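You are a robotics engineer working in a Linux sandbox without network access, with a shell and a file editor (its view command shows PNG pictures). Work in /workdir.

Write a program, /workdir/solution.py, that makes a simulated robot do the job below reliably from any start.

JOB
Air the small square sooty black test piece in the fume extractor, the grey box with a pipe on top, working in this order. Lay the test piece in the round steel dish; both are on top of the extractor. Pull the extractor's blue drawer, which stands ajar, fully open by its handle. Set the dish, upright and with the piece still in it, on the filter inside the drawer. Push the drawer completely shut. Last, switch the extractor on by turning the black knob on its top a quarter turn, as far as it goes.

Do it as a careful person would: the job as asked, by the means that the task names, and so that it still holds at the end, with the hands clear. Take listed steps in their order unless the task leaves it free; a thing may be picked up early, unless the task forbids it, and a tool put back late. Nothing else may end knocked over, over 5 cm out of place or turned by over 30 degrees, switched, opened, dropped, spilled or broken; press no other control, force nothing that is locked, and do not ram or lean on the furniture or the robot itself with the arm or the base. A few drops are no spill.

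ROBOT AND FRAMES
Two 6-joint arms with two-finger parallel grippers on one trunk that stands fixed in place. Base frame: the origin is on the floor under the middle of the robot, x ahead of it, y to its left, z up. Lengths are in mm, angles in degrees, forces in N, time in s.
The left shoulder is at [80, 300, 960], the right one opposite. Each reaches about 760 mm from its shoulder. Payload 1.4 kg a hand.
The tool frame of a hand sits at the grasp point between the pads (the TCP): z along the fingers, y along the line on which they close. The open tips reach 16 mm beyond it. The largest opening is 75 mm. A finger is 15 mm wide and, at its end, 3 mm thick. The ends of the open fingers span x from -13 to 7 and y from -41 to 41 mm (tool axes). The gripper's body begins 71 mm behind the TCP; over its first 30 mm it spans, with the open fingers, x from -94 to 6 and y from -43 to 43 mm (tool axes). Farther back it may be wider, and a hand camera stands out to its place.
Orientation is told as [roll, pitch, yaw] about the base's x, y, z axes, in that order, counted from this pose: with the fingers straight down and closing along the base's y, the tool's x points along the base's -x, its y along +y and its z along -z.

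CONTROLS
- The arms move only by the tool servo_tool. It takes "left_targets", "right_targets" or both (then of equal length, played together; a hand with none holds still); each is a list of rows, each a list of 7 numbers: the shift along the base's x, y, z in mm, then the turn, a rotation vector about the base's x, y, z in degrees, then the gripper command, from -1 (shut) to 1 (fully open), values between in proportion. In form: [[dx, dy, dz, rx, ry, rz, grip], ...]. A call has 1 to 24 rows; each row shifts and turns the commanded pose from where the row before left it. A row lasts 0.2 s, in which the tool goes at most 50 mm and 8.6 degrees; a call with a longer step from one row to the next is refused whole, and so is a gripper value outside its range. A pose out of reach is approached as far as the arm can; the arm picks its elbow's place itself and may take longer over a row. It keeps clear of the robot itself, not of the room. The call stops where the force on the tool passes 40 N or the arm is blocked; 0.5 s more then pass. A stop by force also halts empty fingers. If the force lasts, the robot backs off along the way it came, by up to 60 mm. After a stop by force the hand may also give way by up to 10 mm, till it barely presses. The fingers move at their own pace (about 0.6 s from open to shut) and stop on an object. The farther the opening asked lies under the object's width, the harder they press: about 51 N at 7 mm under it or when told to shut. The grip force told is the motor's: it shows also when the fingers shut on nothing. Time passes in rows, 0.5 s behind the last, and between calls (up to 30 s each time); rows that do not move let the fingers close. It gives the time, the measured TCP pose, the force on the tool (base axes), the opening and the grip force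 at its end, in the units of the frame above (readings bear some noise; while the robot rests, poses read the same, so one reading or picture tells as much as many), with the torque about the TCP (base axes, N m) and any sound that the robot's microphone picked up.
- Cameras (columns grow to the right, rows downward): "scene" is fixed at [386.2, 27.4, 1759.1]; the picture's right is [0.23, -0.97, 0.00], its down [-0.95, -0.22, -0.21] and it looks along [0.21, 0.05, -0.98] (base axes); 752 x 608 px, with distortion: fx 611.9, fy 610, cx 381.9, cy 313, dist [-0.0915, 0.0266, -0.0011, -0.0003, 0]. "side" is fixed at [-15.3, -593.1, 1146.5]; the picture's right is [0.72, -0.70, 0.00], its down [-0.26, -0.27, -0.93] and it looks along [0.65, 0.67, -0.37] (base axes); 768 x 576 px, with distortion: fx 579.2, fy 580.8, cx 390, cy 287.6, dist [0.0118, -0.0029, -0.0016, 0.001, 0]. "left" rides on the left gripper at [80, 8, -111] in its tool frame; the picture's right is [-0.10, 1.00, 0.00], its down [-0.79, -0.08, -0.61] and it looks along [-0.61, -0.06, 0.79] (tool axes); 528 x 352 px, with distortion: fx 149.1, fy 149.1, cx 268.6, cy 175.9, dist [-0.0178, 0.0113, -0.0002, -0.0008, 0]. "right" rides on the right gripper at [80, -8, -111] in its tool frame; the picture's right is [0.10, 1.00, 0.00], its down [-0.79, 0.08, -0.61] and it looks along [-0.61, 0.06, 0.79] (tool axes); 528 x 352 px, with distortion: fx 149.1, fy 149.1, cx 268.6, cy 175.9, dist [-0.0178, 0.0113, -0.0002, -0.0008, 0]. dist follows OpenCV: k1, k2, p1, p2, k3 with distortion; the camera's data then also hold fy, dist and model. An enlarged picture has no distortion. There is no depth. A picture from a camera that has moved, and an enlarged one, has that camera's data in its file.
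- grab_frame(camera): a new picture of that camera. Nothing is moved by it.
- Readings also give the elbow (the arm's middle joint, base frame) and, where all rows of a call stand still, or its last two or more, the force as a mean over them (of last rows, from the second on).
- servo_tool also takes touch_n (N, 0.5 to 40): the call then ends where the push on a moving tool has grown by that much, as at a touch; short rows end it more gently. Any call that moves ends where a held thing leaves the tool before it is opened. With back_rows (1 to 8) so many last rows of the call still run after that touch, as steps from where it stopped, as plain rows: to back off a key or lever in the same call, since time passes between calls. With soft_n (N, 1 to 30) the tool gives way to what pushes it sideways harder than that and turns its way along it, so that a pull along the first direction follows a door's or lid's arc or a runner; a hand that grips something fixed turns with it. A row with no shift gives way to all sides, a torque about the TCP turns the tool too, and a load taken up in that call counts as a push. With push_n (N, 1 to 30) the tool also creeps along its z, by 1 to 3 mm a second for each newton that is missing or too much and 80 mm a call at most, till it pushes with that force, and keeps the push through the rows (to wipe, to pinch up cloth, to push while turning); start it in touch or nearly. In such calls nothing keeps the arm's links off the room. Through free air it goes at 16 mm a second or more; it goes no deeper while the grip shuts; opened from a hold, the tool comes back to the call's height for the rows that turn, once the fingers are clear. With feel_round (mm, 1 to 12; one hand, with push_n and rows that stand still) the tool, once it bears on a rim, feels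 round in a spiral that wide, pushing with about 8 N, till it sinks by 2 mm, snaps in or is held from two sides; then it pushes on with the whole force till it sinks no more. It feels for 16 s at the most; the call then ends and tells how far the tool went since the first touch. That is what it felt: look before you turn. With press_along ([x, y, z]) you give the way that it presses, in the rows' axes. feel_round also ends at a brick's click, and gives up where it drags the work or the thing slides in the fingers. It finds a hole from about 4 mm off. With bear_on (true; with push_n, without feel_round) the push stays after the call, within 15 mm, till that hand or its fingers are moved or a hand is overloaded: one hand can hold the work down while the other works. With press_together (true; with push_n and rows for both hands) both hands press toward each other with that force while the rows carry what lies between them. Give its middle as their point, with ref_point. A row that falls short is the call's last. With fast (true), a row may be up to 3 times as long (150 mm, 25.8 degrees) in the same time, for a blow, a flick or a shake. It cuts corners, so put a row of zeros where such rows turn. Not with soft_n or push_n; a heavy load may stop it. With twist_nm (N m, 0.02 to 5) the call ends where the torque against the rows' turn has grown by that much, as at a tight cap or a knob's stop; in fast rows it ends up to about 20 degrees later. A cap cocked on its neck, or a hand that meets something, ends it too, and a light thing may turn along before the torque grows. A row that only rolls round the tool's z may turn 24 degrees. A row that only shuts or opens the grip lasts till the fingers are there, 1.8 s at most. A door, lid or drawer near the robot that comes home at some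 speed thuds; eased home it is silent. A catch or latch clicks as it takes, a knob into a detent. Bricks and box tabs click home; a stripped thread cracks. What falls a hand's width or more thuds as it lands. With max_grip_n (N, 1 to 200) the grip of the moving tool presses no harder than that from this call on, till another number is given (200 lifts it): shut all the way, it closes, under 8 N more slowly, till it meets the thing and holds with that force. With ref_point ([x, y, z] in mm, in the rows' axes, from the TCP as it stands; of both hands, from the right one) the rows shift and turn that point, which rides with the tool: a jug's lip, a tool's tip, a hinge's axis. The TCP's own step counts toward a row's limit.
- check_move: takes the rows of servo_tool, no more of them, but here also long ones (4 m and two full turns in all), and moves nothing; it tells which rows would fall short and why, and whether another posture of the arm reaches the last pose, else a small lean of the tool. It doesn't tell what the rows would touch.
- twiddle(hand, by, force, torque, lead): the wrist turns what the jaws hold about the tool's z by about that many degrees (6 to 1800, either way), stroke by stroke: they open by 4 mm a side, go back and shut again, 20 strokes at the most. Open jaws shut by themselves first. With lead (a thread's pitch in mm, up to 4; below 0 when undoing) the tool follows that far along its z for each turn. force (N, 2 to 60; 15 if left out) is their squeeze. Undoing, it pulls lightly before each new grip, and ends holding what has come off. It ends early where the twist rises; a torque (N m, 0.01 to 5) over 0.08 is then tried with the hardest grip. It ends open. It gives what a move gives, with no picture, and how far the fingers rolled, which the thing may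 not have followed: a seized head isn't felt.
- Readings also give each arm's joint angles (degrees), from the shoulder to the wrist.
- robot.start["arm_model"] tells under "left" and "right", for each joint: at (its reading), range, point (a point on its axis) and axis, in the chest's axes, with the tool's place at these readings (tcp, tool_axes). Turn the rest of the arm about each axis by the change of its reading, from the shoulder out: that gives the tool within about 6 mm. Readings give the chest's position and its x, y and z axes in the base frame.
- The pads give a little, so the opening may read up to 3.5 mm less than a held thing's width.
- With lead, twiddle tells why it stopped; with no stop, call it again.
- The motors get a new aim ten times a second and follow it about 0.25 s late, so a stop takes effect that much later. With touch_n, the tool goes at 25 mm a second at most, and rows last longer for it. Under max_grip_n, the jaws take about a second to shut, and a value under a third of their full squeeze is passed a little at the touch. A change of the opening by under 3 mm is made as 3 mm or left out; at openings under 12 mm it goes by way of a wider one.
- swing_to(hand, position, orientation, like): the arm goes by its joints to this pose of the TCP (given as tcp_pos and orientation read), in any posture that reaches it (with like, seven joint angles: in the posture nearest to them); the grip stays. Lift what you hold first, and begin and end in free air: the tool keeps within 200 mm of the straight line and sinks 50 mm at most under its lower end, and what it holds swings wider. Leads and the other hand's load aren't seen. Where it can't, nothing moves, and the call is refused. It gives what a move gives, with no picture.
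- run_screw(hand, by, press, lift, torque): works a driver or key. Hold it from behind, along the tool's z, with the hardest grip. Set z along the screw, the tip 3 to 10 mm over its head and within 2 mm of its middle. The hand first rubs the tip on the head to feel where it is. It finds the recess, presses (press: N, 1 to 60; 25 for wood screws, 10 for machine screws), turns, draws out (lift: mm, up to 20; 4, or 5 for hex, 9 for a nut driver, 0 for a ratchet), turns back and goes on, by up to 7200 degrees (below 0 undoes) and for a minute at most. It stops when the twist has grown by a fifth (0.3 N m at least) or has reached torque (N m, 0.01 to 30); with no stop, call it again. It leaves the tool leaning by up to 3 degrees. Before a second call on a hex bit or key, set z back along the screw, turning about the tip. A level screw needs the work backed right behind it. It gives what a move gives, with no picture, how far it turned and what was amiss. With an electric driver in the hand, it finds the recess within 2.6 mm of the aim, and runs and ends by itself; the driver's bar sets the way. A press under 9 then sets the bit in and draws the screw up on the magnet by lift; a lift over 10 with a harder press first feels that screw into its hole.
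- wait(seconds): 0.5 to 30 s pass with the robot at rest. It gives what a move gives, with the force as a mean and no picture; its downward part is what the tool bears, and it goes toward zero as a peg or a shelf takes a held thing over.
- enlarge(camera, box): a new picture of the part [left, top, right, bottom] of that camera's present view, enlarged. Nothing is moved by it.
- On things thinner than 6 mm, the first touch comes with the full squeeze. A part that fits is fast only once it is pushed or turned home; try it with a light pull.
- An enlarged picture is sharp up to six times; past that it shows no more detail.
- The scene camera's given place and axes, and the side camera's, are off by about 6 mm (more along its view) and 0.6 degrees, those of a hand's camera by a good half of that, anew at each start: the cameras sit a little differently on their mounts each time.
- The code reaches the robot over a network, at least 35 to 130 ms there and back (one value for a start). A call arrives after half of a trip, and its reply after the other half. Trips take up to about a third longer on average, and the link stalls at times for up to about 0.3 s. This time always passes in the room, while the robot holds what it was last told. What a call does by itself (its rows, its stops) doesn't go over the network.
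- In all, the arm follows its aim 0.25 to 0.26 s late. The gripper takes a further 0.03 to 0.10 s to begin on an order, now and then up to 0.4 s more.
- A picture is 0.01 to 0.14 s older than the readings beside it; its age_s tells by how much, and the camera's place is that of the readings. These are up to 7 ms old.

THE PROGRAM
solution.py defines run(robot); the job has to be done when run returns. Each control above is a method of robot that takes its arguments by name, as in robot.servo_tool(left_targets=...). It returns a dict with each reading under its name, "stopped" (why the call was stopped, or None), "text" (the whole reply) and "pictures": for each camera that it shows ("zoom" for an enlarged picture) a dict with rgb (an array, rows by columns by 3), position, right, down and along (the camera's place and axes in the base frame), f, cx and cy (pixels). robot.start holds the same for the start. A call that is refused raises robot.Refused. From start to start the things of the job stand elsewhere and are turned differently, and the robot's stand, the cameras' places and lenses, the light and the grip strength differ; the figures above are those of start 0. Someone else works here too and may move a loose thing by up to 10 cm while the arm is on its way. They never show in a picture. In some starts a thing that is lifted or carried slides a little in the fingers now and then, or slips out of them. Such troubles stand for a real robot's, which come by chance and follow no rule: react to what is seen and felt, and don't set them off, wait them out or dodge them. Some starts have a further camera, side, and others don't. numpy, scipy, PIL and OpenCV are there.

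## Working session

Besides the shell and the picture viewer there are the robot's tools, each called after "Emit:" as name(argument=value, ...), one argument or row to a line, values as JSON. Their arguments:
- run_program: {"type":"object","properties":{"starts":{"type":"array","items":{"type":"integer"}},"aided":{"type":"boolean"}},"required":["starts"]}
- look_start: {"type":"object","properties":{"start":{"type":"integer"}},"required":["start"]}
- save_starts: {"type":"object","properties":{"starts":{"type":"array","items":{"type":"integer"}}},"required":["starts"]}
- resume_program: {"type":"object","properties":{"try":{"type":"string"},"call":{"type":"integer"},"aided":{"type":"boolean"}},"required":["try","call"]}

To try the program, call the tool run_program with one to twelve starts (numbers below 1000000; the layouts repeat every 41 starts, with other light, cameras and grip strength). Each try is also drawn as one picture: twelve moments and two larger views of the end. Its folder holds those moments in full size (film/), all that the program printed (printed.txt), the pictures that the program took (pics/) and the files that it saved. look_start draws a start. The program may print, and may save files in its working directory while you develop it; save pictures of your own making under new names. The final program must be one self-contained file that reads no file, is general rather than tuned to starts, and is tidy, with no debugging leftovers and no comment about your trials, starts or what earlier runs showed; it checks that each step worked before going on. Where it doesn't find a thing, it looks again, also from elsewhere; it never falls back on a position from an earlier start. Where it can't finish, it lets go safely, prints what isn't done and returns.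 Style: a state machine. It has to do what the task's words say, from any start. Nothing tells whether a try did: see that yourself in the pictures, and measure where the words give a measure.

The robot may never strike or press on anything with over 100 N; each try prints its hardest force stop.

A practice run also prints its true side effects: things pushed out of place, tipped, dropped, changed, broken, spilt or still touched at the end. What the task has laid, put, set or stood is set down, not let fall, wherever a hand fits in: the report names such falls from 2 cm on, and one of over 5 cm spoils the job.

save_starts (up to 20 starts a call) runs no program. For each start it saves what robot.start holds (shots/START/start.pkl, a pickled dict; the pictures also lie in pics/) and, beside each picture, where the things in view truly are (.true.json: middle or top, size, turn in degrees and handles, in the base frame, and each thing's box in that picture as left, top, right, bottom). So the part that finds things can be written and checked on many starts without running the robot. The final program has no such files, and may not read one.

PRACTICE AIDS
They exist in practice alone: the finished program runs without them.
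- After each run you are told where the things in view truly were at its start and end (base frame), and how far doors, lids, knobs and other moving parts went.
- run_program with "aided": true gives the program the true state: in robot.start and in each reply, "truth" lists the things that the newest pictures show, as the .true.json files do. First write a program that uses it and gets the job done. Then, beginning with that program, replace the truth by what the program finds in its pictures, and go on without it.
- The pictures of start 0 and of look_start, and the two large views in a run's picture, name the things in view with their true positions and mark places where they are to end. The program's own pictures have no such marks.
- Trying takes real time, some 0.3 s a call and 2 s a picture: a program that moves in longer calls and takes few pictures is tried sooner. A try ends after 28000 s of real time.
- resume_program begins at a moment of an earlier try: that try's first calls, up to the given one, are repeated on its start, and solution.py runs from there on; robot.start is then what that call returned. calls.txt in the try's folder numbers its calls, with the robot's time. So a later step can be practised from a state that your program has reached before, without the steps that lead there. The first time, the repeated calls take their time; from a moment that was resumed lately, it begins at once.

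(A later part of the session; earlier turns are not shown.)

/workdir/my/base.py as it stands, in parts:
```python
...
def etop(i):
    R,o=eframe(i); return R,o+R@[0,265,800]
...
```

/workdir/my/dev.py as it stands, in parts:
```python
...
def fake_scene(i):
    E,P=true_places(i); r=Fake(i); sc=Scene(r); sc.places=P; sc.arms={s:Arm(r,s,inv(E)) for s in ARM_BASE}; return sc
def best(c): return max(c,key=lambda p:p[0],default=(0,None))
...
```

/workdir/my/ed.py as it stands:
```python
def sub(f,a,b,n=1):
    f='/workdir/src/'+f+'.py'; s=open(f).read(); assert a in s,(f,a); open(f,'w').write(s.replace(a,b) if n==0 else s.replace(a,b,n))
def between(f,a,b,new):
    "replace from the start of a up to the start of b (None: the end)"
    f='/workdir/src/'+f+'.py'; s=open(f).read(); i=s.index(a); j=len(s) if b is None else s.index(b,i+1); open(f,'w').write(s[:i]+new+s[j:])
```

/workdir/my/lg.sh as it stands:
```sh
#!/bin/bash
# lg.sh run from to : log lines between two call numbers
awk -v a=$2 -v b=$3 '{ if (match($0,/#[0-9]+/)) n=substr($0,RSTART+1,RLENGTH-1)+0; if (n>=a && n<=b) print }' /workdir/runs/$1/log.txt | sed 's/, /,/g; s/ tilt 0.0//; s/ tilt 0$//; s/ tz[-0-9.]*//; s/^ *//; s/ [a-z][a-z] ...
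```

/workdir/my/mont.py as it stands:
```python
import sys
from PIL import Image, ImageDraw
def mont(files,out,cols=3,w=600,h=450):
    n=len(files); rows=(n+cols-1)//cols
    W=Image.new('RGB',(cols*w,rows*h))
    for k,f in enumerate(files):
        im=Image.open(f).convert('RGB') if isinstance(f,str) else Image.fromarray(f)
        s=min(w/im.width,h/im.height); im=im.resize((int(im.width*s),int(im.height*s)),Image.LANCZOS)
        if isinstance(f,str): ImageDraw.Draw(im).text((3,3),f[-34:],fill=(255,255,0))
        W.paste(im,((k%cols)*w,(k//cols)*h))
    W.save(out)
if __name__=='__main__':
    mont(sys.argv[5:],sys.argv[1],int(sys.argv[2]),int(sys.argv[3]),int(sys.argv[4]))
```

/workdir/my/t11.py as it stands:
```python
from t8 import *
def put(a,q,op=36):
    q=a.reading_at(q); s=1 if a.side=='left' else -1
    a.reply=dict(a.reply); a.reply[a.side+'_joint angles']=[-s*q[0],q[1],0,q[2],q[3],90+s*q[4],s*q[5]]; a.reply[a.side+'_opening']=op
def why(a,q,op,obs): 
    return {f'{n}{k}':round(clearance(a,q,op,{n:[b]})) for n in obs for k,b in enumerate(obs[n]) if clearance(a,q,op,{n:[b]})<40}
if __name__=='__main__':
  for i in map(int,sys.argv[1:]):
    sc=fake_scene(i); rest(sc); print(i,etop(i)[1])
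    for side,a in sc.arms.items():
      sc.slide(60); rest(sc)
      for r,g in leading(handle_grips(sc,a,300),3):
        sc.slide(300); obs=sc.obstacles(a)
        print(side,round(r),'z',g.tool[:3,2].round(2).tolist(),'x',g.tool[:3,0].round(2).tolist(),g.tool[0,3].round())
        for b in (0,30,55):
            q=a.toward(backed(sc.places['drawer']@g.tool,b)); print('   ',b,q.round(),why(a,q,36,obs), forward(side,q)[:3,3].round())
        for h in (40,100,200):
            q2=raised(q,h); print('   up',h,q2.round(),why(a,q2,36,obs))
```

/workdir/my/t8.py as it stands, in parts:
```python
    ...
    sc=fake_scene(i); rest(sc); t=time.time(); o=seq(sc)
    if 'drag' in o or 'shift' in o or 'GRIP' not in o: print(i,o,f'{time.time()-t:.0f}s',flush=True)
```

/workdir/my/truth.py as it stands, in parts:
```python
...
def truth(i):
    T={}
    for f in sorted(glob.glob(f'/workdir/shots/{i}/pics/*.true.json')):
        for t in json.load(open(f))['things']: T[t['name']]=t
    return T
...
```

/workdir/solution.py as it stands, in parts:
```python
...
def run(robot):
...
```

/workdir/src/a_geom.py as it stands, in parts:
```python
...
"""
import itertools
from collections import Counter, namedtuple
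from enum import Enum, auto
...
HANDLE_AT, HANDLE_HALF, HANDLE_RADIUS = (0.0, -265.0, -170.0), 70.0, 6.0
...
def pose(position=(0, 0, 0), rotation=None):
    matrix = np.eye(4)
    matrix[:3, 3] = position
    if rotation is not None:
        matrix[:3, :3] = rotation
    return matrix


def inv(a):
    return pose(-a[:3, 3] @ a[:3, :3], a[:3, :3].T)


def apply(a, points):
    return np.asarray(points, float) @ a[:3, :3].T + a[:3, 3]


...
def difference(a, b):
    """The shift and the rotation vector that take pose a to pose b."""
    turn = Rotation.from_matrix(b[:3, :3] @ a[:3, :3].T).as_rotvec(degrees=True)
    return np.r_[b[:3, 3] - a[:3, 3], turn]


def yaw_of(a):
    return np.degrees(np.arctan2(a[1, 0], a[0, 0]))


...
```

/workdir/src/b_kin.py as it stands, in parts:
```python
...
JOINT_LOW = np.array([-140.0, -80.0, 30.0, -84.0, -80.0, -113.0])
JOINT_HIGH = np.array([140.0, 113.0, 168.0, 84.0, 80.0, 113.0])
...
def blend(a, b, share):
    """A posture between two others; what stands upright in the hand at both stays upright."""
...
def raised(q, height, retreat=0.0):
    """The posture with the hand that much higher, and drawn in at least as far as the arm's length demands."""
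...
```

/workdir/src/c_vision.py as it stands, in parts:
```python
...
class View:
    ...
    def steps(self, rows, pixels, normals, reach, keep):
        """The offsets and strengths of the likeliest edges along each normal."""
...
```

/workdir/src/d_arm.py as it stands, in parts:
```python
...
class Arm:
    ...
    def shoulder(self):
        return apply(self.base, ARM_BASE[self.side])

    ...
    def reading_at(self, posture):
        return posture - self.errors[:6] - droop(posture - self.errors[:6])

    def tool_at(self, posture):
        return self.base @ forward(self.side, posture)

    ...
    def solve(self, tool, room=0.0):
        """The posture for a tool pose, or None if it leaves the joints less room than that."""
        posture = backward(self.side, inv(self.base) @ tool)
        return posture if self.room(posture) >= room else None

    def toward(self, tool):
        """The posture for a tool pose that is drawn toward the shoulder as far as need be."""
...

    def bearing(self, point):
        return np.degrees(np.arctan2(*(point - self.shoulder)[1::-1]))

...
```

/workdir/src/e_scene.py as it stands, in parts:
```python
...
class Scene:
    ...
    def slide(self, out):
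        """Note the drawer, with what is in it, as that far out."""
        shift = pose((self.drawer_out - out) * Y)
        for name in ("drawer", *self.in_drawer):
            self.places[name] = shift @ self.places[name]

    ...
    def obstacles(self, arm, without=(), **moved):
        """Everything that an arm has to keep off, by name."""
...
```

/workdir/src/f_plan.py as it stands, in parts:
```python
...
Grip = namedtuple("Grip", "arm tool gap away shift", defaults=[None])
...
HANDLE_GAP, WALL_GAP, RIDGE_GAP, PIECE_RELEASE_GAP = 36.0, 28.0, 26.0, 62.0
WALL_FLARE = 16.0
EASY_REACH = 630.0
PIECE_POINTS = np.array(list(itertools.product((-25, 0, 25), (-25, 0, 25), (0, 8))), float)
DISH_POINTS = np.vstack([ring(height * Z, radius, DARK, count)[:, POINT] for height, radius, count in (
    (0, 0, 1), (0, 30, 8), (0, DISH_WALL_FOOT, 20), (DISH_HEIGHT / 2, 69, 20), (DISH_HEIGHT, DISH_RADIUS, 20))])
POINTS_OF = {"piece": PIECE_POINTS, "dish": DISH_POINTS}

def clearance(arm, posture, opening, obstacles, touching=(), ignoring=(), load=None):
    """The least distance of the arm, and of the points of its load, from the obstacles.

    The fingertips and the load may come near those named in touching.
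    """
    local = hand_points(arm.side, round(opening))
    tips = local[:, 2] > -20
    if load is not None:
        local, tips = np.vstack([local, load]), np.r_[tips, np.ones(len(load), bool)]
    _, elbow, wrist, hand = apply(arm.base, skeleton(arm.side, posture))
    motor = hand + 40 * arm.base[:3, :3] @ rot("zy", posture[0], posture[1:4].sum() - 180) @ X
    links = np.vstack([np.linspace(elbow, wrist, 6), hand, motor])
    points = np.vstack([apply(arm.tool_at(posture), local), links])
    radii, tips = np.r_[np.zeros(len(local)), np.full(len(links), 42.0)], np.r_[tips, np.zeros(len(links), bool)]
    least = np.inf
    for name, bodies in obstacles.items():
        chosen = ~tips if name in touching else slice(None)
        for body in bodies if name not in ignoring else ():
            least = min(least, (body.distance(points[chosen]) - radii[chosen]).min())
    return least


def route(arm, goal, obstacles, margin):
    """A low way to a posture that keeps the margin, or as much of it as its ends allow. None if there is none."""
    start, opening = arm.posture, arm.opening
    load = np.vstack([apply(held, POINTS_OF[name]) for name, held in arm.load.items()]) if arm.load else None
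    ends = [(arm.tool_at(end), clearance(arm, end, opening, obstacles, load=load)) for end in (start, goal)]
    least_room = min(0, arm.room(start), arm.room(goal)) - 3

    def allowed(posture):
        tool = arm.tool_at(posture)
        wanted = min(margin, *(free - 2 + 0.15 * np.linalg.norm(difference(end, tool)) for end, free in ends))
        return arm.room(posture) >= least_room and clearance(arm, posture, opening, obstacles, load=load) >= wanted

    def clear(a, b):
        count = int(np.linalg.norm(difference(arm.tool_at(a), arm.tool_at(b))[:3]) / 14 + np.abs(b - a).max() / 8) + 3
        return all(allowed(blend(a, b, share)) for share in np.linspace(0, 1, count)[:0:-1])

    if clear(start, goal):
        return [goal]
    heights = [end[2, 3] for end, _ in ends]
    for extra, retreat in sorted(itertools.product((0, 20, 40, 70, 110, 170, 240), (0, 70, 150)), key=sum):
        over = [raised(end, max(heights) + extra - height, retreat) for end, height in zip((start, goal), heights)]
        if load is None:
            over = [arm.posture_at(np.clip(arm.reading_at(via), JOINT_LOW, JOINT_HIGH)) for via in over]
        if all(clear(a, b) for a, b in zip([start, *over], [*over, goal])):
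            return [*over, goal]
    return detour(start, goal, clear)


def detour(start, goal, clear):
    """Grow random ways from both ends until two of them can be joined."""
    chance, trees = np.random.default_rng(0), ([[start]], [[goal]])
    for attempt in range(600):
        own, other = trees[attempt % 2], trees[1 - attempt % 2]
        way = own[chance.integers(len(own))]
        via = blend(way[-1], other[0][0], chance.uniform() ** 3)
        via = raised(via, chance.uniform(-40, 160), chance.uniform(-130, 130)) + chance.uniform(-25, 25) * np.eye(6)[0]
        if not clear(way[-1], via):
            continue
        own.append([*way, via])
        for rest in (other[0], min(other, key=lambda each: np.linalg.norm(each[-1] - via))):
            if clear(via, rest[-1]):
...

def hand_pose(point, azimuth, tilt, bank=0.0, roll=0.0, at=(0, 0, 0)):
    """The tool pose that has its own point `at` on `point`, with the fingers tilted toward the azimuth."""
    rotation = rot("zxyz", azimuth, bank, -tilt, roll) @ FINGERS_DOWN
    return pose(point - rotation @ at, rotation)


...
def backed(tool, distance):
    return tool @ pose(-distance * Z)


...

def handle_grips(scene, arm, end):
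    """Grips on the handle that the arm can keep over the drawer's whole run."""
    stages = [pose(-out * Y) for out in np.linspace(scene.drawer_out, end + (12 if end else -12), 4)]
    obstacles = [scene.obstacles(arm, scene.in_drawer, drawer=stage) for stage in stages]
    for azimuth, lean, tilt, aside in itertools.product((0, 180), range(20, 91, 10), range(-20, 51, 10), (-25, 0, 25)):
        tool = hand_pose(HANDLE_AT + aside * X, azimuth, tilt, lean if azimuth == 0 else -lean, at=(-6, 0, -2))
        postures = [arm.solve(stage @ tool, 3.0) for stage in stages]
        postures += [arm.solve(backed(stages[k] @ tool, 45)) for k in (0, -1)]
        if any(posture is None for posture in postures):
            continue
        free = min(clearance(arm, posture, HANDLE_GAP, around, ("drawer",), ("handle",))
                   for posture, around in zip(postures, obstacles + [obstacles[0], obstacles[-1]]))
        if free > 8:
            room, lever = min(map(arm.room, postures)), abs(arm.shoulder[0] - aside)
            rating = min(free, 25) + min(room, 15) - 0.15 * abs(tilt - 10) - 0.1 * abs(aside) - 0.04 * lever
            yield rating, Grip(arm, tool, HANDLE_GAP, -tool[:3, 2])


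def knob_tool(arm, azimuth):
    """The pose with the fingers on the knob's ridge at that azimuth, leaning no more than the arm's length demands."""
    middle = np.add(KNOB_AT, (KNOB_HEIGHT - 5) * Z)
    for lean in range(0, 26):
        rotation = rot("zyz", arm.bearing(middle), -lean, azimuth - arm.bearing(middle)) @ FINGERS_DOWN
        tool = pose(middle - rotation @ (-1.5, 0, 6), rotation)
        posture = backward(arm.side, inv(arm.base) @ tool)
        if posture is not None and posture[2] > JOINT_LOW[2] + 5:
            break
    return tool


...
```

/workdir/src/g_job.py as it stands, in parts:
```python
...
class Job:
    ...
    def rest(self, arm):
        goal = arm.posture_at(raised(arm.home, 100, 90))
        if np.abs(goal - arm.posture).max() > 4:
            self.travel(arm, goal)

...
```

View /workdir/runs/011_start4/film.png

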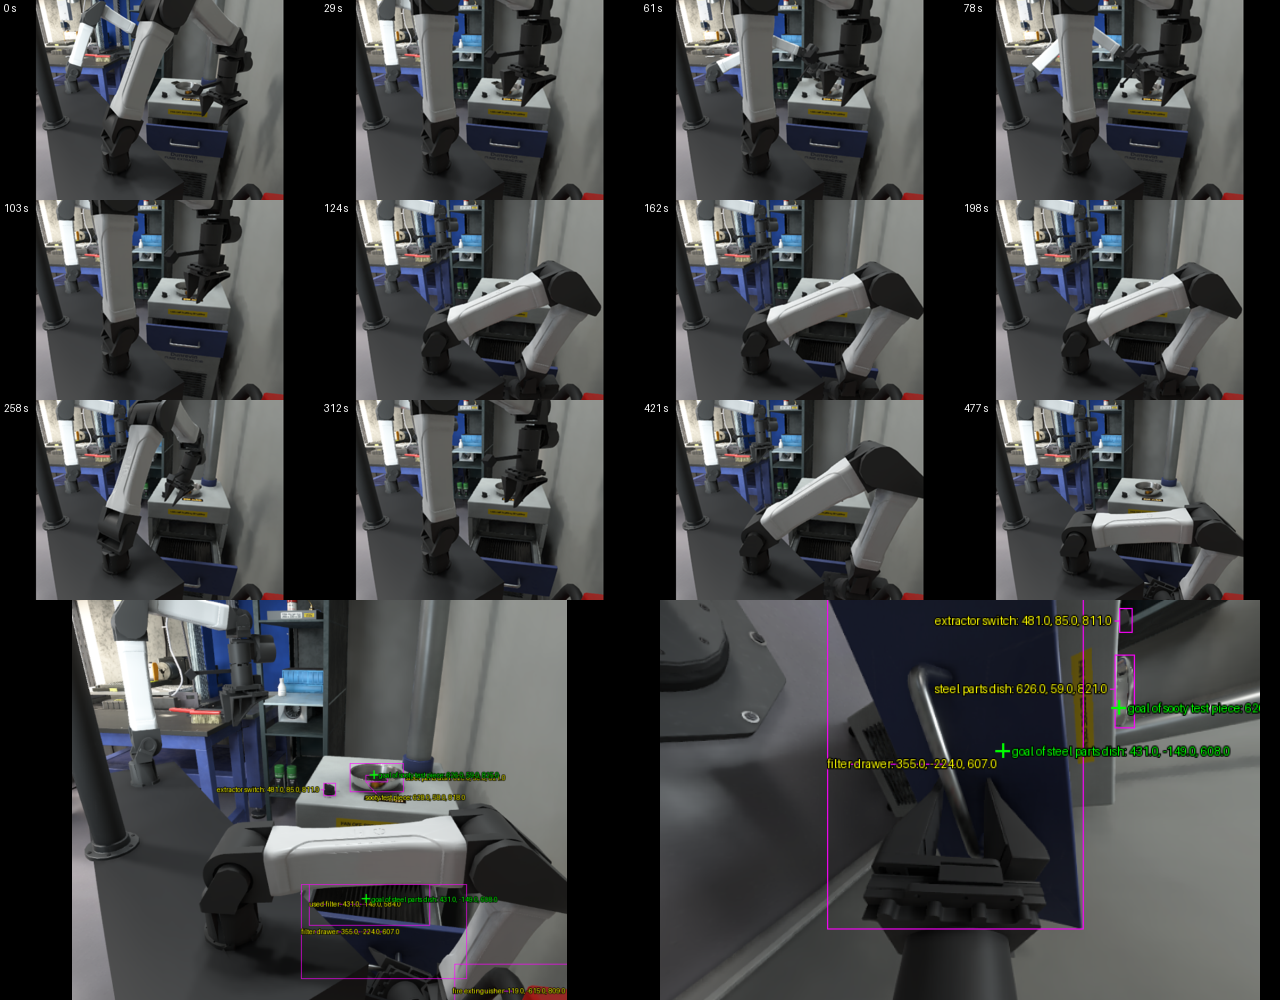

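```bash
cd /workdir/my && cat > t12.py <<'E'
from t11 import *
for i in map(int,sys.argv[1:]):
    sc=fake_scene(i); rest(sc); print(i,etop(i)[1]); a=sc.arms['right']
    stages=[pose(-o*Y) for o in (-12,100,200,306)]; obs=[sc.obstacles(a,drawer=s) for s in stages]; R=[]
    for az,lean,tilt,aside in itertools.product((0,180),range(15,91,5),range(-20,61,5),(0,25,40)):
        tool=hand_pose(HANDLE_AT+aside*X,az,tilt,lean if az==0 else -lean,at=(-6,0,-2))
        P=[a.solve(s@tool,3.0) for s in stages]+[a.solve(backed(stages[-1]@tool,30))]
        if any(p is None for p in P): continue
        f=min(clearance(a,p,36,o,('drawer',),('handle',)) for p,o in zip(P,obs+obs[-1:]))
        R.append((f,az,lean,tilt,aside,P))
    for f,az,lean,tilt,aside,P in sorted(R,key=lambda r:-r[0])[:8]:
        print(round(f),az,lean,tilt,aside,round(min(map(a.room,P))),P[0].round(),P[3].round(),why(a,P[3],36,obs[-1]),why(a,P[4],36,obs[-1]))
E
OMP_NUM_THREADS=1 python3 t12.py 4 3; python3 - <<'E'
from dev import *
from collections import defaultdict
D=defaultdict(list)
for i in range(41):
    R,o=etop(i); T=truth(i); e=T.get('fire extinguisher')
    D[(int(round(o[0]/10)*10),int(round(o[1]/10)*10),round(yaw_of(pose(o,R))))].append((i,e and apply(inv(pose(o,R)),e['centre']).round().astype(int).tolist()[:2]))
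for k in sorted(D): print(k,D[k])
E
```

```text
4 [671.9  91.9 800. ]
18 0 55 -20 40 22 [  5.  83.  82. -19.  49. -56.] [-40.  76. 107.  24.  53.  20.] {'room1': 36, 'drawer0': 14, 'handle0': 0} {'room1': 21, 'room2': 23, 'drawer0': 38, 'handle0': 14}
18 0 55 -20 25 22 [  6.  82.  86. -23.  48. -57.] [-40.  75. 111.  21.  53.  19.] {'drawer0': 14, 'handle0': 0} {'room1': 36, 'room2': 23, 'drawer0': 38, 'handle0': 14}
18 0 55 -20 0 22 [  9.  81.  91. -30.  47. -61.] [-40.  75. 117.  14.  53.  19.] {'drawer0': 14, 'handle0': 0} {'room2': 23, 'drawer0': 38, 'handle0': 14}
18 0 20 0 40 27 [ 15.  72.  79.  11.  10. -61.] [-26.  55. 138. -20.  19. -21.] {'drawer0': 14, 'filter0': 32, 'handle0': -4} {'robot0': 23, 'drawer0': 24, 'handle0': 12}
18 0 50 -20 0 27 [ 10.  79.  89. -21.  44. -59.] [-38.  72. 120.  10.  49.  13.] {'drawer0': 14, 'filter0': 40, 'handle0': -2} {'room2': 32, 'drawer0': 35, 'handle0': 15}
18 0 50 -20 25 27 [  7.  80.  84. -15.  45. -56.] [-39.  73. 114.  17.  49.  14.] {'drawer0': 14, 'filter0': 40, 'handle0': -2} {'room2': 32, 'drawer0': 35, 'handle0': 15}
18 0 50 -20 40 27 [  5.  82.  80. -11.  46. -54.] [-39.  73. 110.  20.  49.  14.] {'room1': 35, 'drawer0': 14, 'filter0': 40, 'handle0': -2} {'room1': 26, 'room2': 31, 'drawer0': 35, 'handle0': 15}
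17 0 20 5 40 21 [ 16.  70.  84.   6.   5. -63.] [-25.  55. 143. -30.  17. -23.] {'drawer0': 14, 'filter0': 31, 'handle0': -4} {'robot0': 25, 'drawer0': 24, 'handle0': 11}
3 [600.9  91.9 800. ]
18 0 50 -20 25 27 [  8.  75. 106. -32.  45. -57.] [-50.  74. 122.  18.  43.  28.] {'room1': 36, 'drawer0': 14, 'filter0': 40, 'handle0': -2} {'room1': 32, 'room2': 24, 'drawer0': 35, 'handle0': 15}
18 0 50 -20 0 27 [ 12.  74. 110. -39.  43. -61.] [-51.  74. 127.  13.  43.  29.] {'room1': 36, 'robot0': 36, 'drawer0': 14, 'filter0': 40, 'handle0': -2} {'room2': 21, 'robot0': 32, 'drawer0': 35, 'handle0': 15}
17 0 45 -20 0 31 [ 12.  72. 108. -30.  40. -60.] [-48.  72. 130.   8.  40.  23.] {'room1': 38, 'robot0': 30, 'drawer0': 14, 'filter0': 38, 'handle0': -5} {'room2': 34, 'robot0': 22, 'drawer0': 33, 'handle0': 15}
17 0 45 -20 25 31 [  9.  73. 104. -24.  42. -56.] [-48.  71. 125.  13.  40.  22.] {'room1': 39, 'drawer0': 14, 'filter0': 38, 'handle0': -5} {'room1': 36, 'room2': 37, 'robot0': 29, 'drawer0': 33, 'handle0': 15}
17 0 45 -20 40 31 [  7.  74. 101. -20.  43. -54.] [-48.  71. 122.  17.  40.  22.] {'room1': 35, 'drawer0': 14, 'filter0': 38, 'handle0': -5} {'room1': 21, 'room2': 37, 'robot0': 29, 'drawer0': 33, 'handle0': 15}
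17 0 50 -15 40 28 [  7.  74. 108. -36.  41. -59.] [-51.  72. 124.  13.  45.  26.] {'room1': 39, 'drawer0': 13, 'filter0': 39, 'handle0': -3} {'room1': 37, 'room2': 18, 'drawer0': 36, 'handle0': 15}
17 0 40 -20 25 36 [ 10.  72. 102. -16.  39. -56.] [-46.  68. 128.  10.  37.  17.] {'robot0': 40, 'drawer0': 13, 'filter0': 36, 'handle0': -6} {'robot0': 18, 'drawer0': 31, 'handle0': 15}
17 0 40 -20 40 36 [  8.  72.  99. -12.  40. -53.] [-46.  68. 124.  13.  37.  17.] {'room1': 35, 'robot0': 40, 'drawer0': 13, 'filter0': 36, 'handle0': -6} {'room1': 26, 'robot0': 18, 'drawer0': 31, 'handle0': 15}
(460, 640, 0) [(22, [109, -891]), (24, [109, -891])]
(510, 590, 0) [(15, [109, -891])]
(600, 90, -45) [(3, None), (13, None), (21, None), (31, None), (34, None)]
(670, 90, -45) [(4, [109, -891]), (5, [109, -891]), (14, None), (17, [109, -891]), (18, [109, -891]), (19, [109, -891]), (20, [109, -891]), (23, [109, -891]), (26, [109, -891]), (33, None), (39, [109, -891])]
(710, 60, -45) [(8, [109, -891]), (37, [109, -891])]
(710, 130, -45) [(12, [109, -891]), (16, [109, -891]), (25, None), (27, [109, -891]), (35, [109, -891])]
(740, 90, -45) [(1, [109, -891]), (2, [109, -891]), (7, [109, -891]), (9, [109, -891]), (11, None), (28, [109, -891]), (30, [109, -891]), (36, [109, -891]), (38, [109, -891]), (40, [109, -891])]
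(740, 160, -45) [(29, [109, -891])]
(780, 60, -45) [(32, [109, -891])]
(780, 130, -45) [(0, [109, -891]), (6, [109, -891]), (10, [109, -891])]
```

```bash
cd /workdir/my && cat > /tmp/e.py <<'E'
import sys; sys.path.insert(0,'/workdir/my')
from ed import *
sub('a_geom','import itertools\n','import heapq\nimport itertools\n')
between('f_plan','def route(','def hand_pose','''def route(arm, goal, obstacles, margin):
    """A low way to a posture that keeps the margin, or as much of it as its ends allow. None if there is none."""
    start, load = arm.posture, load_points(arm)
    least_room = min(0, arm.room(start), arm.room(goal)) - 3

    def free_at(posture):
        return clearance(arm, posture, arm.opening, obstacles, load=load) if arm.room(posture) >= least_room else -np.inf

    ends = [(arm.tool_at(end), free_at(end)) for end in (start, goal)]

    def allowed(posture):
        tool = arm.tool_at(posture)
        return free_at(posture) >= min(margin, *(free - 2 + 0.15 * np.linalg.norm(difference(end, tool)) for end, free in ends))

    def clear(a, b):
        count = int(np.linalg.norm(difference(arm.tool_at(a), arm.tool_at(b))[:3]) / 14 + np.abs(b - a).max() / 8) + 3
        return all(allowed(blend(a, b, share)) for share in np.linspace(0, 1, count)[:0:-1])

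    def hop(first, last):
        if clear(first, last):
            return [last]
        heights = [arm.tool_at(end)[2, 3] for end in (first, last)]
        for extra, retreat in sorted(itertools.product((0, 20, 40, 70, 110, 170, 240), (0, 70, 150)), key=sum):
            over = [raised(end, max(heights) + extra - height, retreat) for end, height in zip((first, last), heights)]
            if load is None:
                over = [arm.posture_at(np.clip(arm.reading_at(via), JOINT_LOW, JOINT_HIGH)) for via in over]
            if all(clear(a, b) for a, b in zip([first, *over], [*over, last])):
                return [*over, last]
        return None

    way = hop(start, goal)
    if way is None:
        up, down = (way_up(arm, end, free_at, margin) for end in (start, goal))
        across = up and down and hop(up[-1], down[-1])
        way = across and up[1:] + across + down[-2::-1]
    return way


def way_up(arm, start, free_at, margin):
    """The roomiest way from a posture up into the open, searched on a grid of small steps. None if there is none."""
    def posture_at(cell):
        return raised(start, 12 * cell[0], 12 * cell[1]) + 2 * cell[2] * np.eye(6)[0]

    top, least = (OPEN_AIR - arm.tool_at(start)[2, 3]) / 12, min(free_at(start) - 2, 8)
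    queue, seen = [(0.0, 0.0, [(0, 0, 0)])], {(0, 0, 0)}
    while queue and len(seen) < 3000:
        _, cost, cells = heapq.heappop(queue)
        if cells[-1][0] >= top:
            rounded = [np.mean(cells[k - 1:k + 2], axis=0) for k in range(1, len(cells))]
            return [start, *map(posture_at, rounded)]
        for step in itertools.product((0, 1), (-1, 0, 1), (-1, 0, 1)):
            cell = tuple(np.add(cells[-1], step))
            free = -np.inf if cell in seen else free_at(posture_at(cell))
            seen.add(cell)
            if free >= least:
                total = cost + np.linalg.norm(step) + (max(margin - free, 0) / 6) ** 2
                heapq.heappush(queue, (total - 2 * cell[0], total, [*cells, cell]))
    return None


def standoff(arm, tool, away, obstacles, farthest):
    """The distance from a tool pose, on the way away from it, at which the arm has the most room."""
    return max(np.linspace(farthest, NEAR, 4), key=lambda distance: min(
        clearance(arm, arm.toward(pose(distance * away) @ tool), arm.opening, obstacles), 25))


''')
sub('f_plan','def clearance(','''def load_points(arm):
    return np.vstack([apply(held, POINTS_OF[name]) for name, held in arm.load.items()]) if arm.load else None


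def clearance(''')
sub('f_plan','EASY_REACH = 630.0\n','EASY_REACH = 630.0\nOPEN_AIR = 120.0\nNEAR = 36.0\n')
between('f_plan','def handle_grips','def knob_tool','''def handle_grips(scene, arm, end):
    """Grips on the handle that the arm can keep over the drawer's whole run."""
    stages = [pose(-out * Y) for out in np.linspace(scene.drawer_out, end + (8 if end else -8), 4)]
    obstacles = [scene.obstacles(arm, scene.in_drawer, drawer=stage) for stage in stages]
    surroundings = {name: obstacles[0][name] for name in ("room", "robot")}
    for azimuth, lean, tilt, aside in itertools.product((0, 180), range(25, 86, 10), range(-30, 51, 10), (-25, 0, 25)):
        tool = hand_pose(HANDLE_AT + aside * X, azimuth, tilt, lean if azimuth == 0 else -lean, at=(-6, 0, -2))
        postures = [arm.solve(stage @ tool, 3.0) for stage in stages]
        postures += [arm.solve(backed(stages[k] @ tool, NEAR)) for k in (0, -1)]
        if any(posture is None for posture in postures):
            continue
        free = min(clearance(arm, posture, HANDLE_GAP, around, ("drawer",), ("handle",))
                   for posture, around in zip(postures, obstacles + [obstacles[0], obstacles[-1]]))
        if free > 8:
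            roomy = min(clearance(arm, posture, HANDLE_GAP, surroundings) for posture in postures)
            room, lever = min(map(arm.room, postures)), abs(arm.shoulder[0] - aside)
            rating = min(free, 25) + min(roomy, 35) + min(room, 15) - 0.15 * abs(tilt - 10) - 0.1 * abs(aside) - 0.04 * lever
            yield rating, Grip(arm, tool, HANDLE_GAP, -tool[:3, 2])


''')
E
python3 /tmp/e.py; cat > t10.py <<'E'
from t11 import *
def along(a,q0,w,obs,load=None):
    W=[q0,*w]; return [round(min(clearance(a,blend(p,q,s),a.opening,obs,load=load) for s in (0.25,.5,.75,1))) for p,q in zip(W,W[1:])]
if __name__=='__main__':
  for i in (3,4,8,12,1,29,32,0,22,15)[int(sys.argv[1])::2]:
   for end,frm in ((300,60),(0,300)):
    sc=fake_scene(i); rest(sc); t=time.time(); sc.slide(frm)
    r,g=best(c for a in sc.arms.values() for c in handle_grips(sc,a,end)); o=f"{i} {end} {g and g.arm.side[0]} {r:.0f} z{g.tool[:3,2].round(2).tolist()} x{g.tool[0,3]:.0f}"
    a=g.arm; home=a.posture; put(a,home); obs=sc.obstacles(a)
    T=sc.places['drawer']@g.tool; d=standoff(a,T,g.away,obs,75); q=a.toward(backed(T,d)); w=route(a,q,obs,25); o+=f" in {d:.0f} {w and along(a,home,w,obs)}"
    sc.slide(end); obs=sc.obstacles(a); T=sc.places['drawer']@g.tool; d=standoff(a,T,g.away,obs,55); q=a.toward(backed(T,d)); put(a,q)
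    w=route(a,home,obs,25); o+=f" out {d:.0f} q{q.round()} free {clearance(a,q,36,obs):.0f} way {w and along(a,q,w,obs)}"
    print(o,f'{time.time()-t:.0f}s',flush=True)
E
export OMP_NUM_THREADS=1; python3 t10.py 0 > /tmp/o0 & python3 t10.py 1 > /tmp/o1; wait; cat /tmp/o0 /tmp/o1 | sed 's/, /,/g'
```

```text
3 300 r 51 z[-0.34,0.66,-0.66] x19 in 75 [29] out 42 q[-53.  65. 124.  24.  38.  28.] free 21 way None 11s
3 0 r 49 z[-0.34,0.66,-0.66] x19 in 36 None out 55 q[  2.  64. 114. -18.  45. -47.] free 33 way [54] 11s
8 300 r 61 z[0.0,0.57,-0.82] x19 in 75 [52] out 49 q[-40.  51. 134.  -8.  35.  -6.] free 28 way [26,25,24,25,25,25,25,25,25,25,25,25,26,31,39,42,42,42,43,43,43,78] 4s
8 0 r 58 z[-0.34,0.66,-0.66] x-6 in 49 [32,32,32,33,33,33,32,32,32,29,26,26,26,26,26,26,26,26,26,26,25,26,27] out 55 q[ -1.  72.  86.   4.  46. -44.] free 33 way [97] 4s
1 300 r 65 z[0.0,0.57,-0.82] x-6 in 75 [52] out 55 q[-29.  49. 140. -20.  33. -19.] free 34 way [29,23,23,23,23,23,23,23,23,23,23,23,25,32,33,33,33,34,34,34,34,59] 3s
1 0 r 62 z[0.17,0.42,-0.89] x-6 in 62 [67,67,67,67,62,53,44,34,27,23,23,23,23,23,23,23,23,23,23,24,28] out 55 q[ 18.  61.  92.   1.   2. -66.] free 31 way [116] 4s
32 300 r 65 z[0.17,0.56,-0.81] x-6 in 75 [49] out 55 q[-30.  49. 141. -31.  30. -24.] free 31 way [38] 2s
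32 0 r 60 z[0.17,0.42,-0.89] x-6 in 75 [42] out 55 q[ 13.  65.  82.   6.   4. -61.] free 31 way [117] 2s
22 300 l 54 z[0.5,0.61,-0.61] x-29 in 75 [122,107,39] out 55 q[-51.  85.  51.  59.  51.  46.] free 25 way [46,111,122] 2s
22 0 l 53 z[0.17,0.42,-0.89] x-31 in 75 [122,60,41] out 55 q[ -3.  53. 109.   8.  25.  -1.] free 31 way [51,119,122] 2s
4 300 r 56 z[-0.17,0.7,-0.7] x-6 in 75 [52] out 42 q[-44.  60. 135.  -2.  44.   8.] free 24 way [24,24,21,19,18,19,17,18,19,20,21,21,21,21,21,21,21,23,23,23,23,23,23,23,23,37] 6s
4 0 r 56 z[-0.17,0.7,-0.7] x-6 in 49 None out 55 q[  7.  63. 112. -27.  34. -58.] free 34 way [86] 6s
12 300 r 63 z[0.0,0.57,-0.82] x19 in 75 [52] out 49 q[-27.  50. 145. -28.  33. -22.] free 28 way [26,27,27,28,27,26,27,26,27,26,26,27,28,27,27,26,26,26,27,27,27,45] 6s
12 0 r 60 z[-0.34,0.66,-0.66] x-6 in 49 [26,26,25,24,23,23,24,24,24,23,23,23,23,23,24,26,25,25,25,24,23,25,26] out 55 q[  8.  72.  87.  -6.  42. -55.] free 33 way [84] 4s
29 300 r 66 z[-0.17,0.56,-0.81] x-6 in 75 [51] out 55 q[-17.  51. 137. -16.  35. -28.] free 30 way [26,23,22,22,24,25,25,25,25,26,25,25,26,27,27,27,26,26,26,25,25,33] 3s
29 0 r 64 z[0.17,0.42,-0.89] x-6 in 62 [52,52,52,52,52,51,44,34,27,23,23,23,23,23,23,23,23,23,23,24,28] out 55 q[ 26.  65.  82.   6.  -2. -73.] free 31 way [53] 4s
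0 300 r 67 z[0.17,0.56,-0.81] x-6 in 75 [49] out 55 q[-15.  50. 148. -47.  24. -39.] free 31 way [32] 2s
0 0 r 62 z[0.17,0.42,-0.89] x-6 in 75 [38] out 55 q[ 21.  69.  74.  10.   1. -68.] free 31 way [89] 1s
15 300 l 47 z[0.64,0.44,-0.63] x-28 in 75 [119,119,32] out 55 q[-51.  81.  57.  36.  51.  35.] free 21 way [46,119,119] 1s
15 0 l 45 z[0.5,0.37,-0.78] x-29 in 75 [119,117,39] out 55 q[-10.  53. 120. -22.  27.  -3.] free 24 way [47,119,119] 1s
```

```bash
cd /workdir/my && cat > /tmp/e.py <<'E'
import sys; sys.path.insert(0,'/workdir/my')
from ed import *
between('f_plan','def route(','def way_up','''def route(arm, goal, obstacles, margin):
    """A way to a posture that keeps the margin, or as much of it as there is. None if there is none."""
    start, load = arm.posture, load_points(arm)
    least_room = min(0, arm.room(start), arm.room(goal)) - 3

    def free_at(posture):
        return clearance(arm, posture, arm.opening, obstacles, load=load) if arm.room(posture) >= least_room else -np.inf

    way = hop(arm, start, goal, free_at, margin)
    if way is None:
        up, down = (way_up(arm, end, free_at, margin) for end in (start, goal))
        across = up and down and hop(arm, up[-1], down[-1], free_at, margin)
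        way = across and up[1:] + across + down[-2::-1]
    return way


def hop(arm, start, goal, free_at, margin):
    """The lowest way to a posture that goes straight up, across and down. None if there is none."""
    ends = [(arm.tool_at(end), free_at(end)) for end in (start, goal)]

    def allowed(posture):
        tool = arm.tool_at(posture)
        return free_at(posture) >= min(margin, *(free - 2 + 0.15 * np.linalg.norm(difference(end, tool)) for end, free in ends))

    def clear(a, b):
        count = int(np.linalg.norm(difference(arm.tool_at(a), arm.tool_at(b))[:3]) / 14 + np.abs(b - a).max() / 8) + 3
        return all(allowed(blend(a, b, share)) for share in np.linspace(0, 1, count)[:0:-1])

    if clear(start, goal):
        return [goal]
    heights = [end[2, 3] for end, _ in ends]
    for extra, retreat in sorted(itertools.product((0, 20, 40, 70, 110, 170, 240), (0, 70, 150)), key=sum):
        over = [raised(end, max(heights) + extra - height, retreat) for end, height in zip((start, goal), heights)]
        if not arm.load:
            over = [arm.posture_at(np.clip(arm.reading_at(via), JOINT_LOW, JOINT_HIGH)) for via in over]
        if all(clear(a, b) for a, b in zip([start, *over], [*over, goal])):
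            return [*over, goal]
    return None


''')
E
python3 /tmp/e.py; export OMP_NUM_THREADS=1; python3 t10.py 0 > /tmp/o0 & python3 t10.py 1 > /tmp/o1; wait; cat /tmp/o0 /tmp/o1 | sed 's/, /,/g' | grep -E 'None|^[34] '
```

```text
3 300 r 51 z[-0.34,0.66,-0.66] x19 in 75 [29] out 42 q[-53.  65. 124.  24.  38.  28.] free 21 way None 13s
3 0 r 49 z[-0.34,0.66,-0.66] x19 in 36 None out 55 q[  2.  64. 114. -18.  45. -47.] free 33 way [54] 16s
4 300 r 56 z[-0.17,0.7,-0.7] x-6 in 75 [52] out 42 q[-44.  60. 135.  -2.  44.   8.] free 24 way [24,24,21,19,18,19,17,18,19,20,21,21,21,21,21,21,21,23,23,23,23,23,23,23,23,37] 9s
4 0 r 56 z[-0.17,0.7,-0.7] x-6 in 49 [23,23,23,23,23,23,23,23,23,22,22,22,22,22,22,22,22,20,18,17,18,18,19,19,21,21,21] out 55 q[  7.  63. 112. -27.  34. -58.] free 34 way [86] 8s
```

```bash
cd /workdir/my && ./lg.sh 011_start6 60 125 200 | head -120
```

```text
#60 spot dish fixed True 0.70/110 [-120.7,-56.5,0.0] yaw 0 true [-121.5,-56.6,0.0] yaw -23
#61 spot piece fixed True 0.93/40 0.34/34 [-101.5,81.8,0.0] yaw 11 true [-102.4,81.3,0.0] yaw 11
[177s] == draw_piece_nearer
#62 l n4 d[57,-39,14] at [-119.6,75.2,97.9] q[2,65,44,12,-32,-39] F[-12,1,1] o0.0 
#63 look l  jump [-0.0,0.8,2.1,0.1,-0.1,-0.1] ex0.72/87 di0.36/77 pi0.80/40
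#63 spot piece hand True 0.80/40 [-103.5,80.1,0.0] yaw 10 true [-102.4,81.3,0.0] yaw 11
#64 l n3 d[-5,1,-46] at [-120.2,73.3,60.4] q[2,66,51,4,-32,-39] F[8,1,1] o0.0 
#65 look l  jump [-3.3,-0.4,-2.4,-0.5,0.2,-0.0] ex0.70/89 di0.20/78 pi0.86/40
#65 spot piece hand True 0.86/40 [-103.8,79.8,0.0] yaw 9 true [-102.4,81.3,0.0] yaw 11
#66 l n3 d[3,3,-11] at [-123.3,73.9,38.9] q[2,69,50,4,-33,-40] F[-7,-2,1] o0.0 
#67 l n2 d[2,-4,8] at [-119.5,76.8,47.7] q[2,69,48,4,-34,-41] F[-7,0,2] o0.0 
[190s] == touch_down
#68 l n4 d[-3,0,-23] at [-120.0,74.7,30.6] q[2,71,48,2,-34,-41] F[0,1,2] o0.0 
#69 l n4 d[-2,1,-14] at [-120.7,74.0,19.1] q[2,71,50,0,-34,-41] F[1,0,2] o0.0 
#70 l n3 d[5,1,3] at [-119.0,76.4,18.6] q[2,72,49,0,-34,-41] F[-10,-2,3] o0.0 
#71 l n5 d[-5,1,-12] at [-118.1,79.0,19.3] q[2,72,50,-2,-34,-41] F[7,0,1] o0.0 
#72 l n12 d[-49,33,21] at [-181.8,61.1,12.7] q[6,60,75,-12,-37,-43] F[7,0,-2] o0.0 
[197s] == let_go
#73 l n3 d[3,0,6] at [-181.6,61.3,13.8] q[6,59,75,-12,-37,-43] F[5,0,-4] o0.0 
#74 l n7 d[0,-1,58] at [-180.5,61.2,67.7] q[6,53,73,-4,-37,-43] F[1,0,-3] o0.0 
[198s] == take_piece
#75 spot dish fixed True 0.70/110 [-120.7,-56.5,0.0] yaw 0 true [-121.5,-56.6,0.0] yaw -23
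#76 spot piece fixed True 0.93/40 0.40/33 [-108.2,79.6,0.0] yaw 10 true [-108.8,79.2,0.0] yaw 10
#77 l n6 d[0,0,0] at [-180.5,63.0,72.4] q[6,53,73,-3,-37,-43] F[6,0,-1] o75.1 
#78 l n7 d[54,-35,3] at [-119.0,78.6,91.9] q[6,69,47,-7,-46,-16] F[2,1,0] o75.1 
#79 look l  jump [0.3,0.4,1.2,0.3,-0.2,0.0] ex0.71/92 di0.24/54 pi0.92/40
#79 spot piece hand True 0.92/40 [-110.0,78.3,0.0] yaw 11 true [-108.8,79.2,0.0] yaw 10
#80 l n3 d[-7,2,-54] at [-122.6,76.0,43.0] q[6,73,50,-12,-46,-16] F[-4,0,2] o75.1 
#81 look l  jump [-0.1,-0.3,-1.2,0.2,-0.3,-0.3] ex0.76/28 di0.22/53 pi0.00/10
#81 spot piece hand False 0.60/11 0.00/0 [-110.0,78.3,0.0] yaw 11 true [-108.8,79.2,0.0] yaw 10
#82 spot piece fixed True 0.92/30 [-108.2,79.6,0.0] yaw 10 true [-108.8,79.2,0.0] yaw 10
#83 l n3 d[7,0,-2] at [-119.3,78.0,33.4] q[6,76,47,-13,-46,-16] F[-9,-1,3] o75.1 
[212s] == touch_down
#84 l n3 d[1,1,-13] at [-116.7,81.1,27.0] q[6,78,46,-14,-46,-16] F[-3,0,3] o75.1 
#85 l n3 d[-5,0,-11] at [-119.8,78.0,14.9] q[6,78,46,-14,-46,-17] F[2,2,2] o75.1 
#86 l n4 d[5,0,20] at [-120.5,78.7,15.5] q[6,78,46,-14,-46,-16] F[-1,0,-1] o75.1 
#87 l n3 d[2,-2,8] at [-118.1,77.9,18.4] q[6,78,46,-14,-46,-16] F[-2,-1,-2] o75.1 
#88 l n7 d[-2,4,-24] at [-119.2,82.2,12.9] q[6,79,45,-15,-46,-16] F[-15,-1,4] o75.1 
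#89 l n4 d[-3,-5,-7] at [-118.5,78.9,8.9] q[6,79,46,-16,-46,-16] F[4,1,0] o75.1 
#90 l n3 d[2,1,-2] at [-117.6,80.2,9.7] q[6,80,45,-16,-46,-16] F[1,0,0] o75.1 
#91 l n6 d[0,0,0] at [-117.5,80.0,9.4] q[6,80,45,-15,-46,-16] F[-8,-1,3] o49.3 
#92 l n10 d[6,-1,52] at [-118.4,77.5,24.2] q[6,77,47,-14,-46,-16] F[6,0,-4] o49.3 
#93 load piece 0.03/21 [-0.2,0.0,-0.2,0.0,0.1,0.0] 0.31/20 [-14.7,0.6,-13.8,1.2,1.0,-1.2] [-109.2,78.1,14.7] yaw 3 tilt 0.7 true [-108.8,79.2,13.0] yaw 3 tilt 1 lead [0.1,-0.7,-0.6,-0.5,-0.2,0.0] [0.0
#93 look l UNTRUSTED jump [1.3,1.3,-2.1,0.2,-0.3,-0.2] ex0.89/14 di0.63/13
[225s] == lay_piece
#94 l n17 d[-108,-91,45] at [-130.6,-60.1,77.7] q[-12,44,81,4,1,-1] F[8,-1,-3] o49.3 
#95 load piece 0.78/32 [4.0,0.6,-0.4,0.2,1.4,0.1] 0.80/34 [3.7,0.8,8.7,0.8,-5.4,0.1] [-129.9,-58.9,62.1] yaw 33 tilt 26.4 true [-126.5,-58.7,59.0] yaw 33 tilt 27 lead [-0.0,-0.7,-0.6,-0.5,-0.0,0.0] [0
#95 look l  jump [2.0,-0.5,-2.5,0.2,0.2,-0.3] ex0.80/134 di0.62/90
#95 spot dish hand True 0.62/90 [-121.3,-57.0,0.0] yaw 0 true [-121.5,-56.6,0.0] yaw -23
[231s] == touch_down
#96 l n7 d[-2,-2,-47] at [-128.5,-63.1,45.2] q[-13,46,84,-2,1,-1] F[0,-1,0] o49.3 
#97 l n4 d[4,4,-9] at [-126.3,-58.7,39.0] q[-12,47,84,-6,1,-1] F[5,-1,0] o49.3 
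#98 l n3 d[-1,-3,-2] at [-125.4,-59.7,38.2] q[-13,48,85,-6,1,-1] F[-5,1,0] o49.3 
[236s] == let_go
#99 l n4 d[-6,2,-9] at [-125.5,-60.1,37.3] q[-13,48,84,-6,1,-1] F[-2,0,1] o49.3 
#100 l n6 d[0,0,0] at [-125.1,-59.8,37.9] q[-13,48,84,-6,1,-1] F[-2,1,2] o62.5 
#101 l n9 d[4,0,74] at [-126.9,-59.9,88.8] q[-12,43,80,4,1,-1] F[-2,0,-4] o62.5 
#102 l n14 d[-347,130,84] at [-457.7,-210.1,187.5] q[0,4,99,76,0,0] F[5,0,0] o62.5 
#103 spot dish fixed True 0.73/110 [-120.8,-56.4,0.0] yaw 0 true [-121.5,-56.6,0.0] yaw -23
#104 spot piece fixed True 0.95/40 [-121.9,-57.0,13.5] yaw 32 true [-122.2,-57.3,14.0] yaw 33
[245s] == open_drawer
#105 spot drawer fixed True 0.63/166 0.25/136 [0.0,-58.7,0.0] yaw 0 true 60.0
#106 r n6 d[0,0,0] at [-34.8,-637.8,187.5] q[0,3,100,77,0,0] F[1,0,0] o36.0 
#107 r n15 d[212,191,-302] at [-18.4,-357.3,-108.2] q[17,56,102,-9,2,-64] F[-2,-1,3] o36.0 
#108 look r  jump [11.3,-0.9,-1.5,-0.7,-0.5,0.6] ex0.82/57 dr0.64/78
#108 spot drawer hand True 0.64/78 0.06/47 [0.0,-59.3,0.0] yaw 0 true 60.0
#109 r n3 d[12,16,-30] at [-10.9,-339.2,-138.4] q[18,63,96,-10,2,-65] F[-2,-1,1] o36.0 
#110 look r  jump [3.6,-0.5,0.3,-0.2,-0.0,0.6] ex0.81/47 dr0.60/72
#110 spot drawer hand True 0.60/72 0.12/52 [0.0,-59.7,0.0] yaw 0 true 60.0
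#111 r n3 d[6,4,-12] at [-8.5,-334.1,-151.7] q[18,66,93,-10,2,-66] F[-4,-2,2] o36.0 
#112 r n4 d[7,6,-22] at [-4.0,-320.8,-170.6] q[19,72,86,-9,2,-66] F[2,0,0] o36.0 
#113 r n2 d[-5,-2,-4] at [-6.9,-324.2,-174.8] q[19,72,87,-10,2,-66] F[0,0,3] o36.0 
#114 r n6 d[0,0,0] at [-6.9,-322.4,-173.7] q[19,72,87,-10,2,-66] F[1,0,2] o11.9 
#115 r n19 d[-155,-167,11] at [-6.0,-551.5,-175.3] q[-4,61,136,-44,13,-46] F[4,3,-12] o11.7 
#116 r n3 d[-3,-4,3] at [-5.4,-558.1,-174.9] q[-5,60,136,-44,13,-45] F[3,4,-13] o11.7 
#117 r n3 d[-3,-4,2] at [-5.5,-565.3,-174.6] q[-6,60,137,-43,14,-43] F[5,2,-19] o11.7 
#118 r n3 d[-3,-4,2] at [-5.2,-567.1,-174.5] q[-6,60,137,-43,14,-43] F[9,7,-20] o11.7 
#119 r n3 d[-4,-3,2] at [-5.7,-567.9,-174.5] q[-7,60,137,-44,14,-43] F[14,12,-25] o11.9 
[273s] == let_go
#120 r n4 d[3,5,-10] at [-5.8,-566.6,-174.9] q[-6,60,137,-44,14,-43] F[5,1,-10] o11.9 
#121 r n6 d[0,0,0] at [-7.1,-567.6,-172.8] q[-6,60,138,-44,14,-43] F[0,0,-4] o35.8 
#122 r n7 d[-31,-11,46] at [-20.3,-597.1,-126.5] q[-10,46,148,-39,16,-39] F[0,2,-4] o35.8 
#123 r n23 d[-36,-25,316] at [-33.9,-638.0,189.5] q[0,3,100,77,0,0] F[-4,-1,-2] o35.8 
#124 spot drawer fixed True 0.77/215 0.28/208 [0.0,-300.4,0.0] yaw 0 true 300.0
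[284s] == take_dish
#125 spot dish fixed True 0.71/110 [-120.9,-56.4,0.0] yaw 0 true [-121.5,-56.6,0.0] yaw -23
```

```bash
cd /workdir/my && cat > /tmp/e.py <<'E'
import sys; sys.path.insert(0,'/workdir/my')
from ed import *
sub('f_plan','''        over = [raised(end, max(heights) + extra - height, retreat) for end, height in zip((start, goal), heights)]
        if not arm.load:
            over = [arm.posture_at(np.clip(arm.reading_at(via), JOINT_LOW, JOINT_HIGH)) for via in over]
''','''        over = [arm.raised(end, max(heights) + extra - height, retreat) for end, height in zip((start, goal), heights)]
''')
sub('f_plan','return raised(start, 12 * cell[0], 12 * cell[1])','return arm.raised(start, 12 * cell[0], 12 * cell[1])')
sub('d_arm','''    def bearing(self''','''    def raised(self, posture, height, retreat):
        """A posture higher up. An empty hand may lean for it, so that the joints stay in their ranges."""
        higher = raised(posture, height, retreat)
        return higher if self.load else self.posture_at(np.clip(self.reading_at(higher), JOINT_LOW, JOINT_HIGH))

    def bearing(self''')
E
python3 /tmp/e.py; sed -i 's/for i in (3,4,8,12,1,29,32,0,22,15)\[int(sys.argv\[1\])::2\]/for i in map(int,sys.argv[1:])/' t10.py; OMP_NUM_THREADS=1 python3 t10.py 3 | sed 's/, /,/g'
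```

```text
3 300 r 51 z[-0.34,0.66,-0.66] x19 in 75 [29] out 42 q[-53.  65. 124.  24.  38.  28.] free 21 way None 8s
3 0 r 49 z[-0.34,0.66,-0.66] x19 in 36 None out 55 q[  2.  64. 114. -18.  45. -47.] free 33 way [54] 11s
```

```bash
cd /workdir/my && cat > /tmp/x.py <<'E'
import sys; sys.path.insert(0,'/workdir/my')
from t11 import *
sc=fake_scene(3); rest(sc); sc.slide(300); a=sc.arms['right']; obs=sc.obstacles(a); q=np.array([-53.,65,124,24,38,28])
for h in range(0,300,24):
    best_=max((clearance(a,p:=a.raised(q,h,r)+d*np.eye(6)[0],36,obs),r,d) for r in range(-96,50,12) for d in range(-6,21,2))
    p=a.raised(q,h,best_[1])+best_[2]*np.eye(6)[0]
    print(h,np.round(best_),p.round(),why(a,p,36,obs), why(a,a.raised(q,h,0),36,obs))
E
OMP_NUM_THREADS=1 python3 /tmp/x.py
```

```text
0 [21. 24. -2.] [-55.  65. 130.  19.  38.  28.] {'room2': 28, 'robot0': 21, 'handle0': 23} {'room1': 31, 'room2': 34, 'robot0': 21, 'handle0': 23}
24 [  0. -24.  -4.] [-57.  60. 121.  32.  38.  28.] {'room1': 11, 'room2': 10, 'robot0': 0} {'room1': 31, 'room2': 34, 'robot0': -3, 'handle0': 32}
48 [ -8. -36.  -6.] [-59.  56. 120.  37.  38.  28.] {'room1': 2, 'room2': -3, 'robot0': -8} {'room1': 31, 'room2': 34, 'robot0': -23}
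72 [-10. -48.  -6.] [-59.  52. 118.  43.  38.  28.] {'room1': -10, 'room2': -6, 'robot0': -2} {'room1': 31, 'room2': 34, 'robot0': -42}
96 [-10. -48.  -6.] [-59.  47. 120.  46.  38.  28.] {'room1': -10, 'room2': -6, 'robot0': -2} {'room1': 31, 'room2': 34, 'robot0': -48}
120 [-10. -48.  -6.] [-59.  42. 120.  51.  38.  28.] {'room1': -10, 'room2': -6, 'robot0': -2} {'room1': 31, 'room2': 34, 'robot0': -36}
144 [ -3. -36.  -6.] [-59.  36. 124.  53.  38.  28.] {'room1': 2, 'room2': -3, 'robot0': -3} {'room1': 31, 'room2': 34, 'robot0': -19}
168 [  5. -24.  20.] [-33.  30. 127.  57.  38.  28.] {'room1': 11, 'robot0': 5} {'room1': 31, 'room2': 34, 'robot0': 2}
192 [29.  0. 20.] [-33.  22. 132.  59.  38.  28.] {'room1': 34, 'robot0': 29} {'room1': 31, 'room2': 34, 'robot0': 2}
216 [34.  0. 20.] [-33.  17. 130.  65.  38.  28.] {'room1': 34, 'robot0': 38} {'room1': 31, 'room2': 34, 'robot0': 4}
240 [34.  0. 20.] [-33.  14. 128.  71.  38.  28.] {'room1': 34, 'robot0': 39} {'room1': 31, 'room2': 34, 'robot0': 11}
264 [34.  0. 20.] [-33.  10. 126.  77.  38.  28.] {'room1': 34} {'room1': 31, 'room2': 34, 'robot0': 30}
288 [41. 12. 16.] [-37.   5. 126.  82.  38.  28.] {} {'room1': 31, 'room2': 34}
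```

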